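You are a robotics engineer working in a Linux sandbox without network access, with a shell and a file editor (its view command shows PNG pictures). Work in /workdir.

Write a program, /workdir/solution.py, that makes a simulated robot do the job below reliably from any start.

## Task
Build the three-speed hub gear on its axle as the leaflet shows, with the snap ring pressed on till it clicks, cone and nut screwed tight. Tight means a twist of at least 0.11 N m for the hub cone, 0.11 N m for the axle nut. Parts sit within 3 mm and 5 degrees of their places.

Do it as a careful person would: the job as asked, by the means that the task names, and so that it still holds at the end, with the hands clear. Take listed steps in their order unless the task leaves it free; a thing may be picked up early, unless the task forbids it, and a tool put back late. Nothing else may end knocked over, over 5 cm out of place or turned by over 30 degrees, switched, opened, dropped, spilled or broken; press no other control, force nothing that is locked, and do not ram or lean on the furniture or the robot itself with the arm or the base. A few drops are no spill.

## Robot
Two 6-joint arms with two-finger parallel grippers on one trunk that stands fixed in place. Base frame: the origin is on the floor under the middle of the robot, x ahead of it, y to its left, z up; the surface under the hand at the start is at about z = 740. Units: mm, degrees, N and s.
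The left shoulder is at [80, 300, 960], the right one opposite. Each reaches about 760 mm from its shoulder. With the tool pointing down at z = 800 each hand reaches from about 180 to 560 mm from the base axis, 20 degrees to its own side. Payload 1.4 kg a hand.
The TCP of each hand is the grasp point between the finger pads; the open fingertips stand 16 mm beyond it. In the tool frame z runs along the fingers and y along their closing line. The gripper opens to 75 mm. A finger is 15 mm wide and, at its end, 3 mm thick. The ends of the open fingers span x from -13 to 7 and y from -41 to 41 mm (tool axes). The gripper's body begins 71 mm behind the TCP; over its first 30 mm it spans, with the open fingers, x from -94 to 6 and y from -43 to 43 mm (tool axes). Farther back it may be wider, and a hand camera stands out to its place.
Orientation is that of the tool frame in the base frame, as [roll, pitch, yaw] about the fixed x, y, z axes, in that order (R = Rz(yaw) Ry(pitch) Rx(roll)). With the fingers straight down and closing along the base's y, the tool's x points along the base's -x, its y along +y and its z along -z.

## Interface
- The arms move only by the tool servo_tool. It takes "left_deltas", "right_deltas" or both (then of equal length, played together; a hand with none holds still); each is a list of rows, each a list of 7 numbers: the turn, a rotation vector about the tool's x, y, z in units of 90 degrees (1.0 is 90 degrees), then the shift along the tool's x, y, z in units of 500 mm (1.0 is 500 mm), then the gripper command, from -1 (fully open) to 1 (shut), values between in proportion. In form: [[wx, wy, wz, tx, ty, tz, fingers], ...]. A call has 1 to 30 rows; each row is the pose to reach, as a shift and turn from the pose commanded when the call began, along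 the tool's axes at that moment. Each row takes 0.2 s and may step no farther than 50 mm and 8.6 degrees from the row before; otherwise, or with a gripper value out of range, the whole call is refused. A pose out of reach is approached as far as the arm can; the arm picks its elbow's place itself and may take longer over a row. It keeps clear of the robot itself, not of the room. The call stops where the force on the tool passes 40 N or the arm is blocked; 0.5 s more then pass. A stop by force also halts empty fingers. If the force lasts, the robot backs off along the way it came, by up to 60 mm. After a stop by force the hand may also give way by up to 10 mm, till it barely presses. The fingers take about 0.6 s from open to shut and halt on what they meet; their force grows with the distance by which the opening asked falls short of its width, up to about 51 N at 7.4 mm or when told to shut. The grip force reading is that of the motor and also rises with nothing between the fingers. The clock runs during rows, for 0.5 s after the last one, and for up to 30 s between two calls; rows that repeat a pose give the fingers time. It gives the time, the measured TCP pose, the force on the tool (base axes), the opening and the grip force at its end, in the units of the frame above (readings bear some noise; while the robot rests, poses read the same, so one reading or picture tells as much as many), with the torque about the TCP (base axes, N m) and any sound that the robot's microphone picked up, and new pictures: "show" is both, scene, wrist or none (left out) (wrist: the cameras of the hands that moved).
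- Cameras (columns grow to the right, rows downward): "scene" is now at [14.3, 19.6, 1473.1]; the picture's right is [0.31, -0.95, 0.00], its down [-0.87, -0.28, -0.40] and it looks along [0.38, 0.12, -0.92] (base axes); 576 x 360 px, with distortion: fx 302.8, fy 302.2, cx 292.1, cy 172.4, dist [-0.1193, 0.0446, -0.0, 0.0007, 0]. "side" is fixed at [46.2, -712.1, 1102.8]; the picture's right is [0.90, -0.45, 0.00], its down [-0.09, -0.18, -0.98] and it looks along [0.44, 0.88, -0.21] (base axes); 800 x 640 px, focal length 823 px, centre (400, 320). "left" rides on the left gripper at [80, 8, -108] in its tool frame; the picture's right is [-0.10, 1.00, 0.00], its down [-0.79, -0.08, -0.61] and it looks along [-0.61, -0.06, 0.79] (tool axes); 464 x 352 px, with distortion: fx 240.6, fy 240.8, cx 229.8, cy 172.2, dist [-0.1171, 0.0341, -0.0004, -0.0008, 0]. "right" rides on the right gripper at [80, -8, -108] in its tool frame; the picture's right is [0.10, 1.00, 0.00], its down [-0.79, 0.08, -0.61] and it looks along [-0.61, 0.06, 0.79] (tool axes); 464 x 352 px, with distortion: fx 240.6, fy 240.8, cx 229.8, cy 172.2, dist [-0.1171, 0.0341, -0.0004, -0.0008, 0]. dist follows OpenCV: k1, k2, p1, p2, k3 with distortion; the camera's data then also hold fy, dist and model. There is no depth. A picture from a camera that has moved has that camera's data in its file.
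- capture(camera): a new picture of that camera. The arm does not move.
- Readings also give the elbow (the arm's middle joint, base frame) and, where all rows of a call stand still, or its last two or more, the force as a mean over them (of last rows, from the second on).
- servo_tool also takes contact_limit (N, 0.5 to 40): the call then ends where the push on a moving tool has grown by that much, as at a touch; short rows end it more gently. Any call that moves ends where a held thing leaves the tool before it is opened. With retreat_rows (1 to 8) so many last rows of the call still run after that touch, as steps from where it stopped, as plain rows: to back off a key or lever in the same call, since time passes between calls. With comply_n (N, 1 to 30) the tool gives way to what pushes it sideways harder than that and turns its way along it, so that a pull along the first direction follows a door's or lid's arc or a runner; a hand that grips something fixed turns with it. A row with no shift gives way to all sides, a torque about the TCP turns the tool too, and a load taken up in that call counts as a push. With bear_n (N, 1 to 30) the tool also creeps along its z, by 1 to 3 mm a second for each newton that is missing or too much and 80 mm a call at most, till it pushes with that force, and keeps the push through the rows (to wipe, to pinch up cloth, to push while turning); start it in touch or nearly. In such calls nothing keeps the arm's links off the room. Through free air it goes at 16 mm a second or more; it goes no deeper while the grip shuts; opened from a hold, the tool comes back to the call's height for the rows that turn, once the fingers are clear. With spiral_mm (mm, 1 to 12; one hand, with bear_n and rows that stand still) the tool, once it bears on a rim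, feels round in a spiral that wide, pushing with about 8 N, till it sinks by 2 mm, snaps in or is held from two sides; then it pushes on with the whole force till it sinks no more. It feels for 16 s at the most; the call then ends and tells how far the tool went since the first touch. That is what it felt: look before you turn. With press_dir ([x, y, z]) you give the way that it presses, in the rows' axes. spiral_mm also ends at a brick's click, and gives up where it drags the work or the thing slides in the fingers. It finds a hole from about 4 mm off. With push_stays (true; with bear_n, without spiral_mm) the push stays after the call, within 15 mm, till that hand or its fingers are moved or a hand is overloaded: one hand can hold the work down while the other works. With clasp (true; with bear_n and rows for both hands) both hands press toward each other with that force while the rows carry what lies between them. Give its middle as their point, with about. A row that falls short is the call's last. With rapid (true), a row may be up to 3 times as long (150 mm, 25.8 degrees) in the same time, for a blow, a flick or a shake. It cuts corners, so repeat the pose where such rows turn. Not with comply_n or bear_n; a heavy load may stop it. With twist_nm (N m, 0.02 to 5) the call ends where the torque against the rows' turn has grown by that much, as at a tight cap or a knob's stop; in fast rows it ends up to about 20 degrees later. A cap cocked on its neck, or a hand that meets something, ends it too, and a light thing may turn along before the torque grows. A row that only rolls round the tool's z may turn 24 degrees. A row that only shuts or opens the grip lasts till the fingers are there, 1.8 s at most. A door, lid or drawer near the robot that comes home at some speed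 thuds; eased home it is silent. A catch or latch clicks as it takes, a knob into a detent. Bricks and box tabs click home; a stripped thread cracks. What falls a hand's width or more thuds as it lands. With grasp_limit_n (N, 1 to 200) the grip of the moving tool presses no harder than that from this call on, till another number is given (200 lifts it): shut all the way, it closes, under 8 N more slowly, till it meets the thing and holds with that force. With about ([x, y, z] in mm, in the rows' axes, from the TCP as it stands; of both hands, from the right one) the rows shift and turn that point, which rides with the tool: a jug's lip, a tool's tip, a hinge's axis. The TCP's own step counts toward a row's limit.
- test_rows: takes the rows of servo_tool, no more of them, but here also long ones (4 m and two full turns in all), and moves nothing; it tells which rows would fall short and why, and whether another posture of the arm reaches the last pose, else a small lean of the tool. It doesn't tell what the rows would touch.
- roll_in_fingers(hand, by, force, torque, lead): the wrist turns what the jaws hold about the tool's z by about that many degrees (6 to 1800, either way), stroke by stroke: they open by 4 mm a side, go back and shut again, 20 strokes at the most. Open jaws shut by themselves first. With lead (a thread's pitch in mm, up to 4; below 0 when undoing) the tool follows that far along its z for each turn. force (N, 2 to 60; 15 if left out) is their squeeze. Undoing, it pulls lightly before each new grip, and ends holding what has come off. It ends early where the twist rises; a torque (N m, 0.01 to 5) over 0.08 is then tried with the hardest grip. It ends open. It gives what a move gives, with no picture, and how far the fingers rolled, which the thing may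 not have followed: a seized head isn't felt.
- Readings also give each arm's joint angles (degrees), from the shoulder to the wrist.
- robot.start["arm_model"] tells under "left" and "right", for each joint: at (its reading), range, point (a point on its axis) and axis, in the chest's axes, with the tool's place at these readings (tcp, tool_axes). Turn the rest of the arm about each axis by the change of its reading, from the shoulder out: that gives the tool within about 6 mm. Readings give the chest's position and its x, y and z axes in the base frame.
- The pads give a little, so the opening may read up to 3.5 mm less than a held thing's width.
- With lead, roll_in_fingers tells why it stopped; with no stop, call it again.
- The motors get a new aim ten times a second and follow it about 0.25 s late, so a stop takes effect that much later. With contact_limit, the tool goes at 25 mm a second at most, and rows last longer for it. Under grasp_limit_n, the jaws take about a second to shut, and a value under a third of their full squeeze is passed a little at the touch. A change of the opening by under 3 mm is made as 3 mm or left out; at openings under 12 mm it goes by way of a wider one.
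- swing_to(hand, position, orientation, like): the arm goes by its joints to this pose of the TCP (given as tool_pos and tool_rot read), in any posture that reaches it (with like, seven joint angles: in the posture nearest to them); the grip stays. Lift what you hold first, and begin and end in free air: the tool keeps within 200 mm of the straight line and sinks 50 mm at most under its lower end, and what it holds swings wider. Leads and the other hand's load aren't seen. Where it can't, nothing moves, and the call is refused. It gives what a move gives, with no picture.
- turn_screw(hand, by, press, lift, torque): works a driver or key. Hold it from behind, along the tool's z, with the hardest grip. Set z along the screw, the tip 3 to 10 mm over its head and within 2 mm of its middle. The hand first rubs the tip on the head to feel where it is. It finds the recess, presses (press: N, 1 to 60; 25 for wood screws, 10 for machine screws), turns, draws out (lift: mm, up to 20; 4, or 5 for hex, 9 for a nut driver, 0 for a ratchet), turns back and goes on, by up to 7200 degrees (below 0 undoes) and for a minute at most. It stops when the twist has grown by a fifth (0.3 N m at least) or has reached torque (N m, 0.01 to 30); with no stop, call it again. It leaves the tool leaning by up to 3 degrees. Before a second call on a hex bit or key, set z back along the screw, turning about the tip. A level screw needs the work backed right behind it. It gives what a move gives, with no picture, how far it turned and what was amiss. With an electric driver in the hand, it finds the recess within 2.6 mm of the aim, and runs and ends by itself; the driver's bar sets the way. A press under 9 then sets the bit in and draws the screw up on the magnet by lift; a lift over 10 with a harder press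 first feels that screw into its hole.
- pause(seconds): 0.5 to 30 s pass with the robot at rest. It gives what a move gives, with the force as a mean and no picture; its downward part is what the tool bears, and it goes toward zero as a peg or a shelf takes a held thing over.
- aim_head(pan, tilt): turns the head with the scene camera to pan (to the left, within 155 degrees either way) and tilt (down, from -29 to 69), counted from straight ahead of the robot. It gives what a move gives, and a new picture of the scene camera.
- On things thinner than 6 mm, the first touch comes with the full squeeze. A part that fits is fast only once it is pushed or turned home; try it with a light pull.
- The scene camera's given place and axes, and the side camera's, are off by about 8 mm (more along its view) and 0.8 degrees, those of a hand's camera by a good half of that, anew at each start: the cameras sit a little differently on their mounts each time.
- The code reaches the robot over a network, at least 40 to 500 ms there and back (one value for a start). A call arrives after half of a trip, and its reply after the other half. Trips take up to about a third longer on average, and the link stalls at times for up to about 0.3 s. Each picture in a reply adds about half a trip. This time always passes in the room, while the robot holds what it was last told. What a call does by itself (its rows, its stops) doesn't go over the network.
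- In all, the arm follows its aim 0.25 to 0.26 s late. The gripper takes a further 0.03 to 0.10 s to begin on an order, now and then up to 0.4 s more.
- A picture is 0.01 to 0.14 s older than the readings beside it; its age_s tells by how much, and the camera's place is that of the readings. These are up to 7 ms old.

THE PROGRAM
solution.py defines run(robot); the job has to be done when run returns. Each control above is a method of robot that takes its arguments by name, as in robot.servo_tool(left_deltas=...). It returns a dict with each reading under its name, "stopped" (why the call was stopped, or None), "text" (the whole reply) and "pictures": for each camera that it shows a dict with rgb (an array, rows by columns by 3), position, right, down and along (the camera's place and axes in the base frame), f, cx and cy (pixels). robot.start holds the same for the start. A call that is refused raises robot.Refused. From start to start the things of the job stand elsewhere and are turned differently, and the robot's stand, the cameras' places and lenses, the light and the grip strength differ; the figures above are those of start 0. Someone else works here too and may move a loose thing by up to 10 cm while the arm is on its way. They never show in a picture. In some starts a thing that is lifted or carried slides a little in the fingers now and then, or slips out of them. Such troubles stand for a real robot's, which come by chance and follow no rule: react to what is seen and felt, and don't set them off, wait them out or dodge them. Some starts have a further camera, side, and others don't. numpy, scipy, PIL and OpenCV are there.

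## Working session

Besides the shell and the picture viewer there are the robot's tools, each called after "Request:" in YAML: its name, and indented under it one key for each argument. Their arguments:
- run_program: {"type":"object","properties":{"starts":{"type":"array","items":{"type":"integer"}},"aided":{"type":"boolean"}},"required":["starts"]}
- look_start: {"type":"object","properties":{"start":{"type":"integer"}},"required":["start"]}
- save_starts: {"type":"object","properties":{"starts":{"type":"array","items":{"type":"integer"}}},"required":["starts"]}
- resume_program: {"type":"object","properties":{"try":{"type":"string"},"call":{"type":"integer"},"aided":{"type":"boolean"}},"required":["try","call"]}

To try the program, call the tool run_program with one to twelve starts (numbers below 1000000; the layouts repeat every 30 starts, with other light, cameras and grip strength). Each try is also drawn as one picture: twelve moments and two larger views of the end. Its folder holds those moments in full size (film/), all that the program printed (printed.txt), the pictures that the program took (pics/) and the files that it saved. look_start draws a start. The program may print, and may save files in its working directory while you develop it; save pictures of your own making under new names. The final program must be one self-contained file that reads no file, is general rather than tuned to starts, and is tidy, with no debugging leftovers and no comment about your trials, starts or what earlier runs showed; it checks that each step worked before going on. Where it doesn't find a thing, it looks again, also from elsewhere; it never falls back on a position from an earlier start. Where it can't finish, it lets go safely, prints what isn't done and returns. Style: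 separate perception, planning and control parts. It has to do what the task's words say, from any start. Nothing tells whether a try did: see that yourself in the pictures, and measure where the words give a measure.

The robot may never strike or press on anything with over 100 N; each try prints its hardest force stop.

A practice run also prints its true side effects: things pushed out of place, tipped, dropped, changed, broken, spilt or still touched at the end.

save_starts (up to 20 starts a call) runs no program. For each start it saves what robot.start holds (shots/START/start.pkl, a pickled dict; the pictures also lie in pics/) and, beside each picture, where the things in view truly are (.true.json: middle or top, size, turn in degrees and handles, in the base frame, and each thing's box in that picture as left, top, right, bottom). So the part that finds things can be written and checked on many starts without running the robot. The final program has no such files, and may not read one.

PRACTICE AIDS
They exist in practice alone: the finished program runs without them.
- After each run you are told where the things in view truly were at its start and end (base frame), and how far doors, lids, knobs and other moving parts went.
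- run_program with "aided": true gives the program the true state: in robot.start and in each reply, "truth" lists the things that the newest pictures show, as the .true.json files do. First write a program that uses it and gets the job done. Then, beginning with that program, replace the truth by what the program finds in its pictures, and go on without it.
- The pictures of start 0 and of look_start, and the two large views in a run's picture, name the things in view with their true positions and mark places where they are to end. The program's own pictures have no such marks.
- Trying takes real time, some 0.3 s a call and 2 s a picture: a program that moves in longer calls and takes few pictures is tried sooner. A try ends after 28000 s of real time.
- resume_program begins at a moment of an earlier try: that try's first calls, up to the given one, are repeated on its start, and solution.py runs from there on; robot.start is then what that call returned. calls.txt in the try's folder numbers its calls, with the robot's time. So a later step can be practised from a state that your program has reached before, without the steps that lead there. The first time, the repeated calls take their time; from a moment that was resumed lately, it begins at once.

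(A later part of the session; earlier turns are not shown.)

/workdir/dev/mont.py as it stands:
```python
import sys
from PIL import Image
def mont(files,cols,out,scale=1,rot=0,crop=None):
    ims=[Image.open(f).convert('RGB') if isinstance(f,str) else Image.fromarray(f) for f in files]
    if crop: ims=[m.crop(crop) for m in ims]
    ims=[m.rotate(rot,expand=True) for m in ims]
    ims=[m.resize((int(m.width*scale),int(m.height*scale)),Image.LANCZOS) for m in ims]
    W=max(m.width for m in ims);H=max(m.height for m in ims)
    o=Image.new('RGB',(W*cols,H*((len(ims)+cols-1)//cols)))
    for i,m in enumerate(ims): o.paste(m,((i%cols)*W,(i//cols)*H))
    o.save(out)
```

```bash
cd /workdir; cat src/60_arm.py; cat dev/devkit.py dev/x3.py dev/x1.py; cat dev/dv.py | head -80
```

```text
# ---------------------------------------------------------------------------
# Control: one arm
# ---------------------------------------------------------------------------

class Setback(Exception):
    """A step did not go as planned; it may be tried again."""


def camera_pose(picture):
    axes = np.array([picture["right"], picture["down"], picture["along"]], float).T
    return frame(picture["position"], Rotation.from_matrix(axes).as_matrix())


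class Arm:
    """Moves one hand to true poses, making up for the friction and the softness of its joints."""

    LOST_MOTION = np.array([0.03, 0.26, 0.02, 0.58, 0.45, 0.5]) + BACKLASH
    STIFFNESS = np.radians([250, 250, 300, 10, 10, 10])
    WIDE = 75.0

    def __init__(self, robot, side):
        self.robot, self.side = robot, side
        self.sign = 1 if side == "left" else -1
        self.chain = Chain(robot.start["arm_model"][side], np.array(robot.start["chest position"]))
        self.reply = robot.start
        self.commanded = self.reading
        self.body = Body(self.chain, inv(self.reading) @ camera_pose(robot.start["pictures"][side]))
        self.aim, self.lead, self.trim = self.chain.joints(self.reading), np.zeros(6), np.zeros(6)
        self.play, self.barred = np.zeros(6), []
        self.asked_opening, self.heard = self.WIDE, ""
        self.other = self.load = self.hold = None
        self.rest = self.outlook(-20, 300, 975, 0)

    @property
    def reading(self):
        R = Rotation.from_euler("xyz", self.reply[self.side + "_tool_rot"], degrees=True).as_matrix()
        return frame(self.reply[self.side + "_tool_pos"], R)

    @property
    def posture(self):
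        return Posture(self.chain.joints(self.reading), self.play)

    @property
    def tool(self):
        return self.body.tool(self.posture)

    @property
    def opening(self):
        return self.reply[self.side + "_opening"]

    @property
    def gripping(self):
        return self.asked_opening == 0 and self.opening > 1.5

    @property
    def fell_short(self):
        return any(key.startswith(self.side + " hand") for key in self.reply)

    @property
    def clicked(self):
        return "snap" in self.heard or "click" in self.heard

    @property
    def stance(self):
        return Stance(self.body, self.posture, self.opening)

    def outlook(self, inward, reach, height, pitch, twisted=0):
        """Joint readings for a pose given by its bearing toward the other arm and its distance from the shoulder."""
        position = np.r_[self.chain.base[:2] + direction(-self.sign * inward)[:2] * reach, height]
        return self.chain.joints(leaning(position, -self.sign * (inward + twisted), pitch))

    def _take(self, reply):
        before = self.posture.joints
        self.reply = self.other.reply = reply
        self.heard += str(reply.get("heard", ""))
        self.play = np.clip(self.play + (self.posture.joints - before) / BACKLASH, -1, 1)
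        return reply

    def look(self, still=False):
        if not still:
            self._take(self.robot.pause(seconds=0.5))
        picture = self.robot.capture(camera=self.side)["pictures"][self.side]
        return HandView(picture, self.stance, self.other.stance)

    def reset(self, joints):
        """Swings to the joint readings through free air, which also makes the commanded pose known."""
        goal = self.chain.tool(joints)
        angles = Rotation.from_matrix(goal[:3, :3]).as_euler("xyz", degrees=True)
        try:
            self._take(self.robot.swing_to(hand=self.side, position=goal[:3, 3].tolist(), orientation=angles.tolist()))
        except self.robot.Refused:
            return
        self.commanded, self.aim, self.lead = goal, joints, np.zeros(6)
        self._check()

    def _check(self):
        """Raises a setback if the last move did not run to its end."""
        if self.reply["stopped"] or self.fell_short:
            self.commanded = self.reading
            self.aim, self.lead, self.trim = self.chain.joints(self.reading), np.zeros(6), np.zeros(6)
            raise Setback(f"the {self.side} arm stopped: {self.reply['stopped'] or 'out of reach'}")

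    def _rows(self, poses):
        steps = [untwist(inv(self.commanded) @ pose) for pose in poses]
        fingers = 1 - 2 * self.asked_opening / self.WIDE
        return {self.side + "_deltas": [[*(step[3:] / 90).tolist(), *(step[:3] / 500).tolist(), fingers] for step in steps]}

    def _send(self, commands, **options):
        """Plays joint commands as rows."""
        poses = [self.commanded]
        for goal in map(self.chain.tool, commands):
            step = untwist(inv(poses[-1]) @ goal)
            n, start = math.ceil(max(norm(step[:3]) / 45, norm(step[3:]) / 8, 1)), poses[-1]
            poses += [between(start, goal, (k + 1) / n) for k in range(n)]
        for first in range(1, len(poses), 30):
            chunk = poses[first:first + 30]
            try:
                self._take(self.robot.servo_tool(**self._rows(chunk), show="none", **options))
            except self.robot.Refused as refusal:
                raise Setback(f"a move of the {self.side} arm was refused: {refusal}") from refusal
            self.commanded = chunk[-1]
            self._check()

    def rehearse(self, *stops):
        """Whether the robot would let the arm swing through the joint readings, as far as its own body goes."""
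        path = [a + (b - a) * k / 3 for a, b in zip((self.aim, *stops), stops) for k in (1, 2, 3)]
        try:
            return "robot's body" not in self.robot.test_rows(**self._rows(map(self.chain.tool, path)))["text"]
        except self.robot.Refused:
            return True

    def follow(self, path, push=0.0, **options):
        """Runs through joint readings, one a row, and pushes down with so many newtons; it turns back where the way is barred."""
        commands, run, start = [], np.zeros(6), self.aim
        for joints, force in zip(path, np.broadcast_to(push, len(path))):
            step = joints + self.trim - self.aim
            self.lead = np.clip(self.lead + 8 * step, -self.LOST_MOTION, self.LOST_MOTION)
            self.aim, run = joints + self.trim, np.where(step * run < 0, step, run + step)
            commands.append(self.aim + self.lead + self.chain.torques(joints, -force * UP) / self.STIFFNESS)
        try:
            self._send(commands, **options)
        except Setback:
            if self.fell_short or "blocked" in str(self.reply["stopped"]):
                self.barred.append(self.aim)
                self._send([*commands[:np.argmin(np.abs(commands - self.aim).max(1))][::-1], start])
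                self.aim = start
            raise
        self.play = np.where(np.abs(run) > 0.8, np.sign(run), self.play)

    def swing(self, *stops):
        """Moves by the joints through the stops, easing in and out."""
        stops = np.array([self.aim - self.trim, *stops])
        self.trim = self.trim * (self.load is not None) * (0, 0, 0, 1, 0, 0)
        way = np.r_[0, np.cumsum(np.abs(np.diff(stops, axis=0)).max(1) + 1e-6)]
        parts = eased(math.ceil(way[-1] / 5) + 2) * way[-1]
        self.follow(np.array([np.interp(parts, way, joint) for joint in stops.T]).T)

    @property
    def goal(self):
        """The true pose that the tool was last sent to."""
        return self.body.tool_at(self.aim - self.trim)

    def trace(self, poses, push=0.0, **options):
        """Runs through true tool poses, one a row."""
        path = [self.body.joints(pose) for pose in poses]
        if path[-1][2] < 6 or self.chain.margin(path[-1]) < 0:
            raise Setback(f"the {self.side} arm does not reach")
        self.follow(path, push, **options)

    def glide(self, goal, speed=60.0, **options):
        """Moves the tool along a straight line, at so many millimetres a second."""
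        start = self.goal
        step = untwist(inv(start) @ goal)
        n = math.ceil(max(norm(step[:3]) / (0.2 * speed), norm(step[3:]) / 4)) + 1
        self.trace([between(start, goal, part) for part in eased(n)], **options)

    def learn(self, share=0.7):
        """Takes a share of what the joints fall short of their aim in free air into the trim."""
        change = share * (self.aim - self.trim - self.body.joints(self.tool))
        self.trim = np.clip(self.trim + change, -4, 4)

    def settle(self, goal, within=1.0, tries=2, speed=60.0):
        """Glides to a pose in free air and trims the joints till the readings agree."""
        self.glide(goal, speed)
        for _ in range(tries):
            if norm(apply(self.tool, FINGERTIP[0]) - apply(goal, FINGERTIP[0])) < within:
                break
            self.learn()
            self.trace([goal] * 2)

    def grip(self, opening, **options):
        self.asked_opening = float(np.clip(opening, 0, self.WIDE))
        self._send([self.chain.joints(self.commanded)] * 3, **options)


def eased(n):
    parts = np.arange(1, n + 1) / n
    return parts - 0.7 * np.sin(2 * np.pi * parts) / (2 * np.pi)


import pickle,sys,os,time,copyreg,traceback
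np.set_printoptions(precision=2,suppress=True,linewidth=200)
NAMED={k:v for k,v in globals().items() if isinstance(v,(Kind,Shape))}
NAMED.update({k+'.shape':v.shape for k,v in list(NAMED.items()) if isinstance(v,Kind)})
NAME_OF={id(v):k for k,v in NAMED.items()}
class Dev: calls=0;robot=None;hands=None;shots=[];n=0;t0=time.time()
class Counted:
    def __init__(s,r):s.r=r;s.start=r.start;s.Refused=r.Refused
    def __getattr__(s,k):
        def f(**kw):
            try:o=getattr(s.r,k)(**kw)
            except s.Refused as e:print('  REFUSED',k,e,file=LOGF);raise
            Dev.calls+=1
            for key in o:
                if key.startswith(('left hand','right hand')) or key=='stopped' and o[key]:print('  SHORT',Dev.calls,key,o[key],file=LOGF)
            for line in o.get('text','').splitlines():
                if line.strip() and not line.startswith(('left_','right_','clock','chest','head pan','left joints','right joints','stops so far','hardest press','stopped in')) and k!='capture' and line!='every row is in reach':print('  TEXT',Dev.calls,line[:200],file=LOGF)
            return o
        return f
class P(pickle.Pickler):
    def persistent_id(s,o):
        if isinstance(o,Counted):return 'robot'
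        if isinstance(o,type) and globals().get(o.__name__) is o:return 'class '+o.__name__
        return NAME_OF.get(id(o))
    def reducer_override(s,o):
        if isinstance(o,View):return(object.__new__,(type(o),),{k:v for k,v in o.__dict__.items() if k not in('image','slopes','contrast','clear')})
        if isinstance(o,Shape):return(object.__new__,(type(o),),{k:v for k,v in o.__dict__.items() if k not in('cloud','hulls')})
        return NotImplemented
class U(pickle.Unpickler):
    def persistent_load(s,k):return Dev.robot if k=='robot' else globals()[k[6:]] if k.startswith('class ') else NAMED[k]
def dump(o,f):
    with open(f,'wb') as h:P(h,4).dump(o)
def undump(f):return U(open(f,'rb')).load()
def checkpoint(name,extra=None):
    Dev.hands.extra=extra;Dev.hands.n=Dev.n
    dump((Dev.calls,Dev.hands),f'cp_{name}.pkl');print('checkpoint',name,'call',Dev.calls,'t',round(time.time()-Dev.t0),file=LOGF,flush=True)
LOGF=sys.stdout
def note(tag,*a):
    if a and isinstance(a[0],Part):
        part,views,score=a[:3];pose=a[3] if len(a)>3 and a[3] is not None else part.pose;b=Dev.hands.bench;Dev.n+=1
        dump((tag,part.kind,pose,views,[x for x in b.bodies([part])]),f'n{Dev.n:03d}.pkl')
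        rel=untwist(pose)-np.r_[b.axle,0,0,0]
        print(f'[{Dev.n} c{Dev.calls}]',tag,part.kind.name,round(score,2),rel[:3].round(1),'tilt',(pose[:2,2]*57.3).round(1),'yaw',round(yaw_of(pose),1),*a[4:],file=LOGF,flush=True)
    else:print(f'   c{Dev.calls}',tag,*[round(x,1) if isinstance(x,float) else x.round(1) if isinstance(x,np.ndarray) else x for x in a],file=LOGF,flush=True)
def _follow(s,path,*a,_f=Arm.follow,**k):
    _f(s,path,*a,**k)
    with open('moves.txt','a') as f:print(Dev.calls,s.sign,int(s.load is not None),len(path),*np.r_[s.aim,s.trim,s.lead,s.posture.joints,s.play].round(3),file=f)
Arm.follow=_follow
def _measure(s,*a,_f=Gauge.measure):
    if Dev.robot:dump((s,a),f'g{Dev.n+1:03d}.pkl')
    return _f(s,*a)
Gauge.measure=_measure
Arm.heard=""
def begin(robot,resume=None):
    global LOGF
    LOGF=open('log.txt','w');Dev.robot=Counted(robot)
    if resume:
        Dev.calls,Dev.hands=undump(resume);Dev.n=getattr(Dev.hands,'n',0)
    else:Dev.hands=Hands(Dev.robot)
    return Dev.hands
def _old(s,d):
    s.__dict__.update(d)
    if len(s.errors)==24:s.errors=np.r_[s.errors,np.zeros(6)]
Body.__setstate__=_old
Arm.barred=[];Planner.tried=[];Planner.own_body=Room([(PEDESTAL,np.eye(4))])
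# harness: a shortened leaflet, and parts that the program itself lets fall, to exercise the recovery
import resource
Dev.todrop=[];Dev.rng=None
def _init(s,r,_f=Hands.__init__):
    _f(s,r);Dev.hands=s
Hands.__init__=_init
def _rows(s,poses,_f=Arm._rows):
    o=_f(s,poses)
    if getattr(s,'opening_late',0):
        for row in o[s.side+'_deltas'][-3:]:row[6]=1-2*min(75,s.opening+9)/75
    return o
Arm._rows=_rows
def _fol(s,path,*a,_f=Arm.follow,**k):
    if s.load is not None and s.load.kind in Dev.todrop and s.gripping and len(path)>3 and (getattr(s,'seen',0) or Dev.rng.random()<0.3):
        Dev.todrop.remove(s.load.kind);n=min(len(path),int(Dev.rng.integers(5,12)));s.opening_late=1;s.seen=0
        try:_f(s,path[:n],*a,**k)
        finally:s.opening_late=0
        note('DROPPED',s.load.kind.name,(s.tool@s.hold)[:3,3]);s.grip(0);raise Setback('test drop')
    s.seen=s.load is not None and s.load.kind in Dev.todrop and (getattr(s,'seen',0) or len(path)>3)
    _f(s,path,*a,**k)
Arm.follow=_fol
def _look(s,_f=Arm.look,**k):
    return _f(s,**k)
def harness(robot,kinds,drops,count):
    global LOGF
    LOGF=open('log.txt','w');Dev.robot=Counted(robot)
    Dev.rng=np.random.default_rng(int(abs(sum(robot.start['left_tool_pos']))*1000))
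    Dev.todrop=[drops[i] for i in Dev.rng.permutation(len(drops))[:count]];note('todrop',[k.name for k in Dev.todrop])
    if PLATE not in kinds:
        for i,s in enumerate(LEAFLET):
            if s.kind in(CLUTCH,SPRING):LEAFLET[i]=s._replace(height=s.height-4.8)
    job=Job(Hands(Dev.robot))
    try:
        job.begin()
        for step in LEAFLET:
            if step.kind in kinds:
                try:job.carry_out(step)
                except Setback as e:
                    note('GAVEUP',str(e));job.clear_away()
                    if step.kind in(CAGE,GEAR_RING,BALL_RING,DRIVER,PIN):break
                    h=job.hands;h.bench.built=[p for p in h.bench.built if p.secured or p.kind is AXLE]
        job.clear_away()
    except Exception:traceback.print_exc(file=LOGF,limit=-4)
    note('rss',resource.getrusage(0).ru_maxrss//1024,'cpu',time.process_time())
def run(robot):
    harness(robot,[CAGE,CLUTCH,GEAR_RING,SPRING,PAWL,BALL_RING,DRIVER,SPROCKET,SNAP_RING,RACE,CONE,NUT],[CLUTCH,DRIVER,SPROCKET,SNAP_RING,RACE,CONE,NUT,SPRING],3)
import resource
_run=run
def _init(s,r,_f=Hands.__init__):
    _f(s,r);Dev.hands=s
Hands.__init__=_init
def run(robot):
    global LOGF
    LOGF=open('log.txt','w');Dev.robot=Counted(robot)
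    try:_run(Dev.robot)
    except Exception:traceback.print_exc(file=LOGF,limit=-4)
    note('DONE' if all(Job(Dev.hands).done(s) for s in LEAFLET) else 'FAILED')
    note('rss',resource.getrusage(0).ru_maxrss//1024,'cpu',time.process_time())
from lib import *
import pickle,glob,sys,json
from mont import mont
from scipy.spatial import cKDTree
np.set_printoptions(precision=2,suppress=True,linewidth=200)
def campose(p):
    u,_,v=np.linalg.svd(np.array([p['right'],p['down'],p['along']],float).T);return frame(p['position'],u@v)
def toolpose(r,s): return frame(r[s+'_tool_pos'],Rotation.from_euler('xyz',r[s+'_tool_rot'],degrees=True).as_matrix())
def draw(view,items,scale=3,about=None,size=(300,300),flip=True,gamma=.75):
    m=cv2.resize((255*(view.rgb/255.)**gamma).astype(np.uint8),None,fx=scale,fy=scale,interpolation=cv2.INTER_CUBIC)
    C=[(255,0,0),(255,0,255),(0,0,255),(0,160,255)]
    for i,(s,T) in enumerate(items):
        uv=view.edges(s,T,[o for j,o in enumerate(items) if j!=i])[1]
        for u in uv:cv2.circle(m,tuple((((u+.5)*scale-.5)*16).astype(int)),10,C[i%4],-1,cv2.LINE_AA,4)
    if about is not None:m=cv2.getRectSubPix(m,size,tuple(np.clip(view.project(about)[0],0,[463,351])*scale))
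    return m[::-1,::-1].copy() if flip else m
class Frozen:
    def __init__(s):s.c=[];s.i=None
    def __enter__(s):
        s.old=Shape._samples
        def f(sh,L,m):
            if s.i is None:s.c.append(s.old(sh,L,m));return s.c[-1]
            s.i+=1;return s.c[s.i-1]
        Shape._samples=f;return s
    def __exit__(s,*a):Shape._samples=s.old
def dimfit(build,D,obs,cov,fixed=(),iters=5,reach=2,dsig=1.5,quiet=False):
    """obs: list of [views,pose]"""
    D=dict(D);keys=[k for k in D if k not in fixed];obs=[list(o) for o in obs];ns=lambda d:type('d',(),d)
    for it in range(iters):
        with Frozen() as F:
            sh=build(ns(D));alt=[]
            for k in keys:F.i=0;alt.append(build(ns({**D,k:D[k]+.02})))
        A=np.eye(len(keys))/dsig**2;b=np.zeros(len(keys));rs=[];sc=[]
        for o in obs:
            for v in o[0]:v.slack=.01
            f=fit(sh,o[1],cov,o[0],(),(reach+1,reach));T=o[1]=f.pose;sc.append(f.score);R=[]
            for v in o[0]:
                P,uv,n,w=v.edges(sh,T)
                if len(P)==0:continue
                off,g=v.seek(uv,n,reach);eye=(inv(T)@v.pose)[:3,3];allp=sh.edges(eye)[0]
                idx=cKDTree(allp).query(P)[1]
                K=np.array([((v.project(apply(T,a.edges(eye)[0][idx]))-uv)*n).sum(1)/.02 for a in alt]).T
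                R.append(np.c_[-off,w*g/(1+(off/(reach/2.5))**2)**2,v.gradients(T,P,n),K])
            if not R:continue
            R=np.concatenate(R);r,w,J,K=R[:,0],R[:,1],R[:,2:8],R[:,8:]
            Hi=np.linalg.inv(J.T@(J*w[:,None])+np.linalg.inv(cov));B=K.T@(J*w[:,None])
            A+=K.T@(K*w[:,None])-B@Hi@B.T;b+=K.T@(w*r)-B@Hi@(J.T@(w*r));rs.append(np.sqrt((w*r*r).sum()/(w.sum()+1e-9)))
        for k,x in zip(keys,-np.linalg.solve(A,b)):D[k]+=x
    if not quiet:print('rms',np.mean(rs).round(2),'score',np.mean(sc).round(2),'dict('+','.join(f'{k}={v:.2f}' for k,v in D.items())+')')
    return D,obs,build(ns(D))
def offline(f):
    st,L=pickle.load(open(f,'rb'));B={}
    for s in('left','right'):
        B[s]=Body(Chain(st['arm_model'][s],np.array(st['chest position'])),inv(toolpose(st,s))@campose(st['pictures'][s]));m=B[s].mount
        sc=B[s].find_mount([l[4] for l in L if l[1]==s and l[0]=='sweep'][:12:2],75);B[s].mscore=sc
    def mk():
        V=[]
        for tag,s,po,r,pic in L:
            o='left' if s=='right' else 'right'
            v=HandView(pic,Stance(B[s],Posture(*po),r[s+'_opening']),Stance(B[o],Posture(B[o].chain.joints(toolpose(r,o)),np.zeros(6)),r[o+'_opening']));v.tag=tag;V.append(v)
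        return V
    return st,B,mk
def truth(n):
    T={}
    for f in glob.glob(f'/workdir/shots/{n}/pics/*.true.json'):
        for t in json.load(open(f))['things']:T[t['name'],tuple(t['centre'])]=t
    return list(T.values())
```

```bash
cd /workdir; cat src/40_vision.py src/42_colour.py src/30_shapes.py
```

```text
# ---------------------------------------------------------------------------
# Perception: fitting models to pictures
# ---------------------------------------------------------------------------

class View:
    """A picture with its lens, the camera's pose and the robot's own parts that stand in it."""

    def __init__(self, picture, pose, blockers=()):
        self.picture, self.rgb = picture, picture["rgb"]
        self.focal = np.array([picture["f"], picture.get("fy", picture["f"])])
        self.centre = np.array([picture["cx"], picture["cy"]])
        self.distortion = np.array(picture.get("dist", [0] * 5), float)
        self.pose = pose
        self.blockers = list(blockers)
        self.slack = 1.0
        self.novelty = self.attention = None

    def image(self):
        """The picture with its noise smoothed and its shadows lifted."""
        return cv2.GaussianBlur(255 * (self.rgb.astype(np.float32) / 255) ** 0.8, (0, 0), 0.6)

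    @property
    @functools.lru_cache(maxsize=8)
    def slopes(self):
        return [cv2.Sobel(self.image, -1, dx, 1 - dx) / 8 * (1 if self.attention is None else self.attention[..., None]) for dx in (1, 0)]

    def contrast(self):
        return contrast_to_bench(self.rgb)

    def clear(self):
        """The pixels that no part of the robot covers."""
        return ~silhouette(self, self.blockers, 3)

    def attend(self, earlier, bodies):
        """Heeds only the bodies and what has come into the picture since an earlier one from the same place."""
        kernel, now, before = np.ones((3, 3)), np.log(self.image + 25), np.log(earlier.image + 25)
        change = np.maximum(now - cv2.dilate(before, kernel), cv2.erode(before, kernel) - now).max(2)
        self.novelty = np.where(earlier.clear, cv2.morphologyEx(np.clip(change / 0.1 - 0.6, 0, 1), cv2.MORPH_CLOSE, kernel), 0.5)
        heeded = np.maximum(cv2.dilate(np.maximum(self.novelty, ~earlier.clear), np.ones((5, 5))), silhouette(self, bodies, 5))
        self.attention = cv2.blur(np.float32(np.maximum(heeded, 0.15)), (3, 3))

    def pixels(self, points):
        """Pixels of points given in the camera's frame."""
        depth = np.maximum(points[:, 2], 1)
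        x, y = np.clip(points[:, 0] / depth, -3, 3), np.clip(points[:, 1] / depth, -3, 3)
        r2 = x * x + y * y
        k1, k2, p1, p2, k3 = self.distortion
        gain = 1 + r2 * (k1 + r2 * (k2 + r2 * k3))
        return np.c_[x * gain + 2 * p1 * x * y + p2 * (r2 + 2 * x * x),
                     y * gain + p1 * (r2 + 2 * y * y) + 2 * p2 * x * y] * self.focal + self.centre

    def project(self, points):
        return self.pixels(apply(inv(self.pose), np.reshape(points, (-1, 3))))

    def scale(self, pose):
        """Pixels to the millimetre at a pose."""
        return self.focal[0] / norm(pose[:3, 3] - self.pose[:3, 3])

    def on_level(self, pixels, z):
        """Where the rays through the pixels meet the level z."""
        lens = np.array([[self.focal[0], 0, self.centre[0]], [0, self.focal[1], self.centre[1]], [0, 0, 1]])
        flat = cv2.undistortPoints(np.reshape(pixels, (-1, 1, 2)).astype(float), lens, self.distortion)[:, 0]
        rays = np.c_[flat, np.ones(len(flat))] @ self.pose[:3, :3].T
        return self.pose[:3, 3] + rays * ((z - self.pose[2, 3]) / np.minimum(rays[:, 2:], -1e-3))

    def inside(self, pixels, border=3):
        return ((pixels > border) & (pixels < np.array(self.rgb.shape[1::-1]) - 1 - border)).all(-1)

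    def sees(self, points, others, owner=None):
        """Which of the points neither the other bodies nor the hands hide."""
        free = np.ones(len(points), bool)
        for shape, pose in (*others, *(blocker for blocker in self.blockers if blocker[0] is not owner)):
            into = inv(pose)
            free[free] = ~shape.hides(apply(into, points[free]), apply(into, self.pose[:3, 3]), 0.4)
        return free

    def edges(self, shape, pose, others=()):
        """The shape's visible edge samples: points, pixels, image normals and weights."""
        to_camera = inv(self.pose) @ pose
        eye = inv(to_camera)[:3, 3]
        points, tangents = shape.edges(eye)
        seen = apply(to_camera, points)
        pixels = self.pixels(seen)
        keep = self.inside(pixels) & (seen[:, 2] > 20) & ~shape.hides(points, eye, -0.2)
        keep[keep] = self.sees(apply(pose, points[keep]), others, shape)
        points, pixels = points[keep], pixels[keep]
        along = self.pixels(apply(to_camera, points + 0.5 * tangents[keep])) - pixels
        length = np.linalg.norm(along, axis=1) + 1e-9
        normals = np.c_[-along[:, 1], along[:, 0]] / length[:, None]
        return points, pixels, normals, np.minimum(1, length * shape.spacing)

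    def seek(self, pixels, normals, reach):
        """Offset along each normal to the likeliest edge in the picture, and how distinct it is (0 to 1)."""
        steps = np.arange(-reach - 1.5, reach + 1.51, 0.5)
        lines = pixels[:, None] + steps[None, :, None] * normals[:, None]
        across = np.c_[normals[:, 1], -normals[:, 0]][:, None]
        profile = sum(sample(self.image, lines + side * across) for side in (-0.8, 0, 0.8)) / 3
        slope = cv2.blur(np.linalg.norm(profile[:, 2:] - profile[:, :-2], axis=2), (3, 1))
        if self.attention is not None:
            slope *= sample(self.attention, lines[:, 1:-1])
        left, middle, right, steps = slope[:, :-2], slope[:, 1:-1], slope[:, 2:], steps[2:-2]
        merit = np.sqrt(middle) * ((middle >= left) & (middle > right)) * np.exp(-(steps / reach) ** 2)
        best = np.arange(len(pixels)), merit.argmax(1)
        bend = np.minimum(left[best] - 2 * middle[best] + right[best], -1e-6)
        offsets = steps[best[1]] + np.clip(0.25 * (left[best] - right[best]) / bend, -0.5, 0.5)
        return offsets, np.clip((middle[best] - 3) / 8, 0, 1) * (merit[best] > 0)

    def gradients(self, pose, points, normals):
        """How far edge samples move along their normals when the shape shifts and turns in its own frame."""
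        to_camera = inv(self.pose) @ pose
        seen = apply(to_camera, points)
        pixels = self.pixels(seen)
        shift = np.array([((self.pixels(seen + 0.05 * axis) - pixels) * normals).sum(1) / 0.05
                          for axis in to_camera[:3, :3].T]).T
        return np.c_[shift, np.radians(np.cross(points, shift))]


def sample(image, pixels):
    pixels = pixels.astype(np.float32)
    return cv2.remap(image, pixels[..., 0], pixels[..., 1], cv2.INTER_LINEAR, borderMode=cv2.BORDER_REPLICATE)


Fit = collections.namedtuple("Fit", "pose score samples information")
EDGE_NOISE = 0.8


def spread(shift, turn, pose=None, about=(0, 0, 0)):
    """Covariance of a pose in its own frame, from deviations along and about the base frame's axes."""
    R = np.eye(3) if pose is None else pose[:3, :3].T
    mix = np.zeros((6, 6))
    mix[:3, :3] = mix[3:, 3:] = R
    mix[:3, 3:] = np.radians(np.cross(about, R.T).T)
    return mix @ np.diag(np.r_[np.ones(3) * shift, np.ones(3) * turn] ** 2) @ mix.T


def solve_edges(rows, prior, state, reach):
    """The step that best closes the offsets of edge samples, its information, and how well each sample then agrees."""
    offsets, weights, distinct, J = rows[:, 0], rows[:, 1], rows[:, 2], rows[:, 3:]
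    step = np.zeros(J.shape[1])
    for scale in reach / np.array([1, 1.7, 2.4, 3]):
        w = weights * distinct / (1 + ((J @ step - offsets) / scale) ** 2) ** 2 / EDGE_NOISE ** 2
        information = J.T @ (J * w[:, None])
        step = np.linalg.solve(information + prior, J.T @ (w * offsets) - prior @ state)
    return step, information, distinct * np.exp(-((J @ step - offsets) / 0.9) ** 2)


def fit(shape, pose, covariance, views, others=(), reaches=(4, 3, 2, 2), start=None):
    """Moves a shape from where it is expected, or from a start near there, till its edges lie on those in the pictures."""
    x = np.r_[np.zeros(6) if start is None else untwist(inv(pose) @ start), np.zeros(2 * len(views))]
    prior = block_diag(np.linalg.inv(covariance), *[np.eye(2) / view.slack ** 2 for view in views])
    for reach in reaches:
        at, rows = pose @ twist(x), []
        for view, shift in zip(views, np.arange(len(x))[6:].reshape(-1, 2)):
            points, pixels, normals, weights = view.edges(shape, at, others)
            if len(points):
                offsets, distinct = view.seek(pixels + x[shift], normals, reach)
                J = np.zeros((len(points), len(x)))
                J[:, :6], J[:, shift] = view.gradients(at, points, normals), normals
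                rows.append(np.c_[offsets, weights, distinct, J])
        if sum(map(len, rows)) < 6:
            return Fit(pose, 0.0, 0.0, np.zeros((6, 6)))
        rows = np.concatenate(rows)
        step, information, agree = solve_edges(rows, prior, x, reach)
        x += step
    return Fit(pose @ twist(x), float(agree @ rows[:, 1] / rows[:, 1].sum()), float(rows[:, 1].sum()), information[:6, :6])


class Freedom:
    """An unknown small motion, with its covariance in a given frame."""

    def __init__(self, pose, covariance):
        self.pose, self.covariance, self.x = pose, covariance, np.zeros(6)

    @property
    def motion(self):
        return self.pose @ twist(self.x) @ inv(self.pose)

    def effect(self, pose):
        """How a pose that rides along moves, in its own frame, with this motion."""
        T = inv(pose) @ self.pose
        R = T[:3, :3]
        return np.block([[R, np.radians(np.cross(T[:3, 3], R.T).T)], [np.zeros((3, 3)), R]])


class Rider:
    """A shape whose pose depends on unknown motions."""

    def __init__(self, shape, pose, *freedoms, screens=True):
        self.shape, self.start, self.freedoms, self.screens = shape, pose, freedoms, screens
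        self.score = self.samples = 0.0

    @property
    def pose(self):
        return functools.reduce(np.matmul, [freedom.motion for freedom in self.freedoms] + [self.start])


def adjust(views, errors, riders, reaches=(5, 4, 3, 2, 2)):
    """Fits the errors of the hands (by body) and the riders' freedoms together to the hands' views."""
    freedoms = list(dict.fromkeys([*errors.values(), *(one for rider in riders for one in rider.freedoms)]))
    prior = block_diag(*[np.linalg.inv(freedom.covariance) for freedom in freedoms])
    for reach in reaches:
        rows, owners = [], []
        for view, (i, rider) in itertools.product([view.update(errors) for view in views], enumerate(riders)):
            others = [(other.shape, other.pose) for other in riders if other is not rider and other.screens]
            points, pixels, normals, weights = view.edges(rider.shape, rider.pose, others)
            if len(points):
                offsets, distinct = view.seek(pixels, normals, reach)
                effects = [((one in rider.freedoms) - (one is errors[view.own.body])) * one.effect(rider.pose) for one in freedoms]
                rows.append(np.c_[offsets, weights, distinct, view.gradients(rider.pose, points, normals) @ np.hstack(effects)])
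                owners += [i] * len(points)
        if not rows:
            return
        rows = np.concatenate(rows)
        step, _, agree = solve_edges(rows, prior, np.concatenate([freedom.x for freedom in freedoms]), reach)
        for freedom, change in zip(freedoms, step.reshape(-1, 6)):
            freedom.x = freedom.x + change
    for i, rider in enumerate(riders):
        weights = rows[:, 1] * np.equal(owners, i)
        rider.samples, rider.score = weights.sum(), agree @ weights / (weights.sum() + 1e-6)
    for view in views:
        view.update(errors)


def merits(view, shape, pose, shifts, others=(), full=None):
    """How well the shape's edges lie on the picture's, for each shift in pixels; fewer edges than full count for less."""
    _, pixels, normals, weights = view.edges(shape, pose, others)
    if len(pixels) < 6:
        return np.zeros(len(shifts))
    few, total = slice(None, None, 1 + len(pixels) // 200), weights.sum()
    pixels, normals, weights = pixels[few], normals[few], weights[few]
    right, down = (sample(slope, pixels + shifts[:, None]) for slope in view.slopes)
    across = np.linalg.norm(right * normals[:, :1] + down * normals[:, 1:], axis=2)
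    along = np.linalg.norm(right * normals[:, 1:] - down * normals[:, :1], axis=2)
    merit = ((across - along) / (across + along + 6)) @ weights / weights.sum()
    return merit if full is None else (merit - 0.12) * min(1, total / full)


def pixel_grid(span, step):
    steps = np.arange(-math.ceil(span / step), math.ceil(span / step) + 1) * step
    return np.stack(np.meshgrid(steps, steps), -1).reshape(-1, 2)


def match(view, shape, pose, span, others=(), step=1.5, cost=0.0):
    """The shift in the picture, of span pixels at most, that best lays the shape's edges on the picture's."""
    shifts = pixel_grid(span, step)
    merit = merits(view, shape, pose, shifts, others) - (cost + 1e-9) * (shifts ** 2).sum(1)
    return shifts[merit.argmax()], float(merit.max())


def by_marks(kind, pose, views, others=(), span=180, marks=None):
    """The pose turned about its axis, by span at most, so that its marks lie on places darker than both their sides."""
    rings, width, phase, period = marks or kind.marks
    bearings, outward = wrap(np.arange(360)), np.c_[ngon(1, 360, phase), np.zeros(360)]
    windows = [np.abs(bearings) < width / 2] + [np.abs(bearings - side * (width / 2 + 4.5)) < 3.6 for side in (1, -1)]
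    contrast, weight = np.zeros(360), np.zeros(360)
    for view, (radius, height) in itertools.product(views, rings):
        eye, points = apply(inv(pose), view.pose[:3, 3]), apply(pose, radius * outward + height * UP)
        facing = unit(eye - height * UP)[2] > 0.22 if height > kind.height - 1.5 else outward @ direction(heading(eye)) > 0.35
        pixels = view.project(points)
        seen = facing & view.inside(pixels) & view.sees(points + 0.5 * UP, others)
        light = np.log(sample(view.image, pixels[None])[0].sum(1) + 30)
        shares = np.array([circular(seen, window) for window in windows])
        inside, *sides = np.array([circular(light * seen, window) for window in windows]) / (shares + 1e-6)
        trust = (shares.min(0) > 0.75) / norm(eye)
        contrast += trust * (np.minimum(*sides) - inside)
        weight += trust
    merit = contrast.reshape(-1, period).sum(0) / (weight.reshape(-1, period).sum(0) + 1e-3 * len(rings))
    turns = wrap(np.arange(period), period)
    best = np.argmax(np.where(np.abs(turns) <= span, merit - 0.002 * np.abs(turns) * (span < 180), -9))
    if merit[best] < 0.04:
        return pose
    offsets = wrap(turns - turns[best], period)
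    top = np.maximum(merit - 0.7 * merit[best], 0) * (np.abs(offsets) < 8)
    return pose @ upright((0, 0, 0), turns[best] + offsets @ top / top.sum())


def circular(values, window):
    """The mean of values round a circle under a window, for each turn of the window."""
    return np.fft.irfft(np.fft.rfft(values) * np.fft.rfft(window / window.sum()))


def slid(view, pose, shift, point=(0, 0, 0)):
    """The pose moved along its level so that a point of it appears shifted by so many pixels."""
    point = apply(pose, point)
    return shifted(pose, view.on_level(view.project(point) + shift, point[2])[0] - point)


def tints(rgb):
    """Log ratios of red and of blue to green, and the log of green."""
    logs = np.log(cv2.GaussianBlur(rgb.astype(np.float32), (0, 0), 0.8) + 8)
    return np.dstack([logs[..., 0] - logs[..., 1], logs[..., 2] - logs[..., 1], logs[..., 1]])


def contrast_to_bench(rgb):
    """The tints of a picture less those of the green bench round about."""
    tint = tints(rgb)
    green = (tint[..., :2].max(2) < -0.02) & (tint[..., :2].sum(2) < -0.17) & (tint[..., 2] > 4.3)
    if green.sum() < 500:
        return tint - np.float32([-0.2, -0.17, 4.95])
    usual = np.median(tint[green], axis=0)
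    plain = (np.abs(tint - usual) < (0.09, 0.09, 0.6)).all(2).astype(np.float32)[..., None]
    small = cv2.resize(np.dstack([tint * plain, plain]), None, fx=0.125, fy=0.125, interpolation=cv2.INTER_AREA)
    small = cv2.GaussianBlur(small, (0, 0), 2.5) + np.r_[usual, 1].astype(np.float32) * 0.002
    return tint - cv2.resize(small[..., :3] / small[..., 3:], rgb.shape[1::-1])


def stands_out(contrast):
    """How surely (0 to 1) each pixel shows something other than the bench."""
    hue = np.hypot(contrast[..., 0], contrast[..., 1])
    return np.clip(np.maximum(hue / 0.26, np.abs(contrast[..., 2] + 0.1) / 0.8), 0, 1)


def silhouette(view, things, grow=0):
    """Mask of the pixels that the shapes cover."""
    mask = np.zeros(view.rgb.shape[:2], np.uint8)
    for shape, pose in things:
        for corners in shape.hulls:
            seen = apply(inv(view.pose) @ pose, corners)
            seen = seen[(seen[:, 2] > 5) & (np.abs(seen[:, :2]).max(1) < 2.5 * seen[:, 2])]
            if len(seen) > 2:
                cv2.fillConvexPoly(mask, cv2.convexHull((view.pixels(seen) * 16).round().astype(np.int32)), 1, shift=4)
    return cv2.dilate(mask, np.ones((2 * grow + 1,) * 2, np.uint8)) > 0


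def blobs(mask, least):
    """The pixels of each patch of a mask."""
    count, labels, stats, _ = cv2.connectedComponentsWithStats(mask.astype(np.uint8))
    for label in range(1, count):
        left, top, width, height, area = stats[label]
        if area >= least:
            yield np.argwhere(labels[top:top + height, left:left + width] == label)[:, ::-1] + (left, top)


# ---------------------------------------------------------------------------
# Models of the things, in their own frames (z up, origin under the middle)
# ---------------------------------------------------------------------------

class Shape:
    """Upright cylinders and convex solids, with sample points on the edges that a camera can see."""

    def __init__(self, spacing=1.5):
        self.spacing = spacing
        self.points = np.zeros((0, 3))
        self.tangents = np.zeros((0, 3))
        self.cylinders = []
        self.solids = []

    def _samples(self, length, least):
        return max(least, round(length / self.spacing))

    def _edge(self, points, tangents):
        self.points = np.r_[self.points, points]
        self.tangents = np.r_[self.tangents, tangents]
        return self

    def line(self, start, end):
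        span = np.subtract(end, start)
        n = self._samples(norm(span), 1)
        return self._edge(start + np.outer((np.arange(n) + 0.5) / n, span), np.tile(span / norm(span), (n, 1)))

    def circle(self, radius, z, centre=(0, 0)):
        x, y = ngon(1, self._samples(2 * np.pi * radius, 10)).T
        return self._edge(np.c_[x, y, 0 * x] * radius + (*centre, z), np.c_[-y, x, 0 * x])

    def outline(self, corners, z):
        for start, end in zip(corners, np.roll(corners, -1, 0)):
            self.line(np.r_[start, z], np.r_[end, z])
        return self

    def cylinder(self, radius, low, high, centre=(0, 0), rims=(True, True), flanks=True):
        self.cylinders.append((*centre, radius, low, high, self._samples(high - low, 2) if flanks else 0))
        for z, seen in zip((low, high), rims):
            if seen:
                self.circle(radius, z, centre)
        return self

    def solid(self, corners):
        """A convex body that hides things but has no edges of its own."""
        corners = np.asarray(corners, float)
        self.solids.append((np.unique(ConvexHull(corners).equations.round(4), axis=0), corners))
        return self

    def prism(self, corners, low, high):
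        self.solid([(*corner, z) for corner in corners for z in (low, high)])
        for corner in corners:
            self.line(np.r_[corner, low], np.r_[corner, high])
        return self.outline(corners, low).outline(corners, high)

    def join(self, other, pose):
        """Adds another shape that stands upright at the pose."""
        for x, y, radius, low, high, n in other.cylinders:
            self.cylinder(radius, low + pose[2, 3], high + pose[2, 3], apply(pose, (x, y, 0))[:2], (False, False), n > 0)
        for _, corners in other.solids:
            self.solid(apply(pose, corners))
        some = slice(None, None, max(1, round(self.spacing / other.spacing)))
        return self._edge(apply(pose, other.points[some]), other.tangents[some] @ pose[:3, :3].T)

    def edges(self, eye):
        """Points and tangents of all edges, with the cylinders' flanks as seen from eye."""
        points, tangents = [self.points], [self.tangents]
        for x, y, radius, low, high, n in self.cylinders:
            toward = math.atan2(eye[1] - y, eye[0] - x)
            spread = math.acos(min(1, radius / max(1e-6, math.hypot(eye[0] - x, eye[1] - y))))
            for angle in (toward + spread, toward - spread):
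                foot = (x + radius * math.cos(angle), y + radius * math.sin(angle), low)
                points.append(foot + np.outer((np.arange(n) + 0.5) / max(n, 1), UP * (high - low)))
                tangents.append(np.tile(UP, (n, 1)))
        return np.concatenate(points), np.concatenate(tangents)

    def hides(self, points, eye, grow):
        """Which of the points the shape, grown by so much, hides from eye."""
        rays, hidden = eye - points, np.zeros(len(points), bool)
        with np.errstate(all="ignore"):
            a = (rays[:, :2] ** 2).sum(1)
            for x, y, radius, low, high, _ in self.cylinders:
                offsets = points[:, :2] - (x, y)
                b = (offsets * rays[:, :2]).sum(1)
                root = np.sqrt(b * b - a * ((offsets ** 2).sum(1) - (radius + grow) ** 2))
                under, over = (low - grow - points[:, 2]) / rays[:, 2], (high + grow - points[:, 2]) / rays[:, 2]
                enter = np.maximum(np.maximum((-b - root) / a, np.minimum(under, over)), 0)
                hidden |= enter < np.minimum(np.minimum((-b + root) / a, np.maximum(under, over)), 1)
            for planes, _ in self.solids:
                slopes = rays @ planes[:, :3].T
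                cuts = (grow - planes[:, 3] - points @ planes[:, :3].T) / slopes
                hidden |= np.where(slopes < 0, cuts, 0).max(1, initial=0) < np.where(slopes >= 0, cuts, 1).min(1, initial=1)
        return hidden

    def hulls(self):
        """The corners of each convex body."""
        rounds = [np.array([(*corner, z) for corner in ngon(radius, 24, 0, (x, y)) for z in (low, high)])
                  for x, y, radius, low, high, _ in self.cylinders]
        return rounds + [corners for _, corners in self.solids]

    def cloud(self):
        """Points all over the surface."""
        points = []
        for corners in self.hulls:
            step = np.clip(np.ptp(corners, axis=0).max() / 20, 2.5, 14)
            for a, b, c in corners[ConvexHull(corners).simplices]:
                n = math.ceil(max(norm(b - a), norm(c - a), norm(c - b)) / step)
                i, j = np.triu_indices(n + 1)
                points.append(a + np.outer(i / n, b - a) + np.outer(1 - j / n, c - a))
        points = np.concatenate(points)
        step = np.clip(np.ptp(points, axis=0).max() / 50, 2, 12)
        return points[np.unique((points / step).round(), axis=0, return_index=True)[1]]


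class Outline(Shape):
    """A shape of which only the edges against the background count."""

    def edges(self, eye):
        points, tangents = super().edges(eye)
        rim = ~self.hides(2 * points - eye, eye, -0.1)
        return points[rim], tangents[rim]
```

```bash
cd /workdir; nproc; free -g | head -2; for s in 18 49; do echo == $s; tail -n 22 runs/067_start$s/log.txt | cut -c1-200; done; ls runs/067_start18 | grep cp_ | tr '\n' ' '; cat dev/sn.py | head -30; cat dev/tl.py
```

```text
2
               total        used        free      shared  buff/cache   available
Mem:               3           0           2           0           0           3
== 18
   c739 SEAT clutch spring [ 0.4 -0.5  0.3] [-2.2, 2.2, 8.1]
[36 c745] gauge clutch spring 0.69 [ 0.5 -0.3 89.3] tilt [ 0.4 -0.3] yaw -47.4 | [0.66 0.65 0.69] 0.88 
checkpoint built4 call 746 t 682
   c746 way pawl right 38.0 -28.0 -1.5
   c746 turn right -41.1 1.5 91.5 1
   c755 gripped 54.7 56
   c756 turned [ 1.3  0.8  0.6 -0.4  0.7 -0.4] -119.2
Traceback (most recent call last):
  File "solution.py", line 2911, in advance
    hands.fetch(step)
    ~~~~~~~~~~~^^^^^^
  File "solution.py", line 2704, in fetch
    self.present(way.arm, step, hold_of(part, way.pick))
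    ~~~~~~~~~~~~^^^^^^^^^^^^^^^^^^^^^^^^^^^^^^^^^^^^^^^^
  File "solution.py", line 2590, in present
    self.turn(arm, sites[0].movable[0], angle - np.clip(angle, -15, 15))
    ~~~~~~~~~^^^^^^^^^^^^^^^^^^^^^^^^^^^^^^^^^^^^^^^^^^^^^^^^^^^^^^^^^^^
  File "solution.py", line 2563, in turn
    swept = (low + high) / 2 + angle / count * (eased(math.ceil(abs(angle) / count / 3) + 2) - 0.5)
                                                      ~~~~~~~~~^^^^^^^^^^^^^^^^^^^^^^^^
ValueError: cannot convert float NaN to integer
   c758 rss 394 cpu 97.2
== 49
   c513 SEAT clutch spring [ 0.  -0.1 -0.3] [0.0, 0.0, 5.2]
[35 c519] gauge clutch spring 0.59 [-0.2 -0.4 88.2] tilt [-0.  -0.3] yaw 8.1 | [0.72 0.72 0.59] 0.95 
checkpoint built4 call 520 t 662
   c520 way pawl left 44.0 -0.1 5.5
   c520 turn left -46.5 -87.9 2.1 1
   c529 gripped 55.0 56
   c530 turned [ 1.1 -0.2  0.7 -0.1  0.1 -0.4] -30.8
Traceback (most recent call last):
  File "solution.py", line 2911, in advance
    hands.fetch(step)
    ~~~~~~~~~~~^^^^^^
  File "solution.py", line 2704, in fetch
    self.present(way.arm, step, hold_of(part, way.pick))
    ~~~~~~~~~~~~^^^^^^^^^^^^^^^^^^^^^^^^^^^^^^^^^^^^^^^^
  File "solution.py", line 2590, in present
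    self.turn(arm, sites[0].movable[0], angle - np.clip(angle, -15, 15))
    ~~~~~~~~~^^^^^^^^^^^^^^^^^^^^^^^^^^^^^^^^^^^^^^^^^^^^^^^^^^^^^^^^^^^
  File "solution.py", line 2563, in turn
    swept = (low + high) / 2 + angle / count * (eased(math.ceil(abs(angle) / count / 3) + 2) - 0.5)
                                                      ~~~~~~~~~^^^^^^^^^^^^^^^^^^^^^^^^
ValueError: cannot convert float NaN to integer
   c532 rss 425 cpu 101.6
cp_built1.pkl cp_built2.pkl cp_built3.pkl cp_built4.pkl cp_over1_156.pkl cp_over2_218.pkl cp_over3_276.pkl cp_over4_726.pkl cp_recovered405.pkl cp_recovered511.pkl cp_recovered604.pkl cp_recovered697.pkl cp_setback322.pkl cp_setback428.pkl cp_setback521.pkl cp_setback614.pkl cp_survey.pkl # show notes: sn.py rundir n n n ... [s=scale] [w=size] [c=cols] [raw]
from dv import *
o=dict(s='3',w='400',c='4');A=[a for a in sys.argv[2:] if a.isdigit()];o.update(a.split('=') for a in sys.argv[2:] if '=' in a)
ims=[];d=sys.argv[1] if '/' in sys.argv[1] else '../runs/'+sys.argv[1]
for n in map(int,A):
    tag,kind,pose,views,bodies=undump(f'{d}/n{n:03d}.pkl');c=apply(pose,UP*kind.height/2)
    for v in views[-2:] if 'last' not in sys.argv else views[-1:]:
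        near=[b for b in bodies if norm((b[1][:3,3]-c)[:2])<45]
        m=draw(v,[] if 'raw' in sys.argv else [(kind.shape,pose)]+near,float(o['s']),c,(int(o['w']),)*2);
        if 'nov' in sys.argv and getattr(v,'novelty',None) is not None:
            ims.append(m);v.rgb=np.uint8(np.dstack([v.novelty]*3)*200);m=draw(v,[(kind.shape,pose)],float(o['s']),c,(int(o['w']),)*2)
        cv2.putText(m,str(n),(3,14),0,.5,(255,255,0));ims.append(m)
mont(ims,int(o['c']),'../pics/a.png')
# replay the first locate of an approach: tl.py RUNDIR cp n kindname
from dv import *
for a in sys.argv[1:]:
    d,cp,n,x,y=a.split(':');d='../runs/'+d
    _,h=undump(f'{d}/cp_{cp}.pkl');Dev.hands=h;tag,kind,pose,views,bodies=undump(f'{d}/n{int(n):03d}.pkl')
    b=h.bench;part=min((p for p in b.loose if p.kind is kind),key=lambda p:norm(p.middle[:2]-pose[:2,3]))
    os.chdir('/tmp');t=time.time();A=Approach(b,part,views[0]);A.locate(views[1]);print(part.middle.round(1),part.lying,round(time.time()-t,1));os.chdir('/workdir/dev')
```

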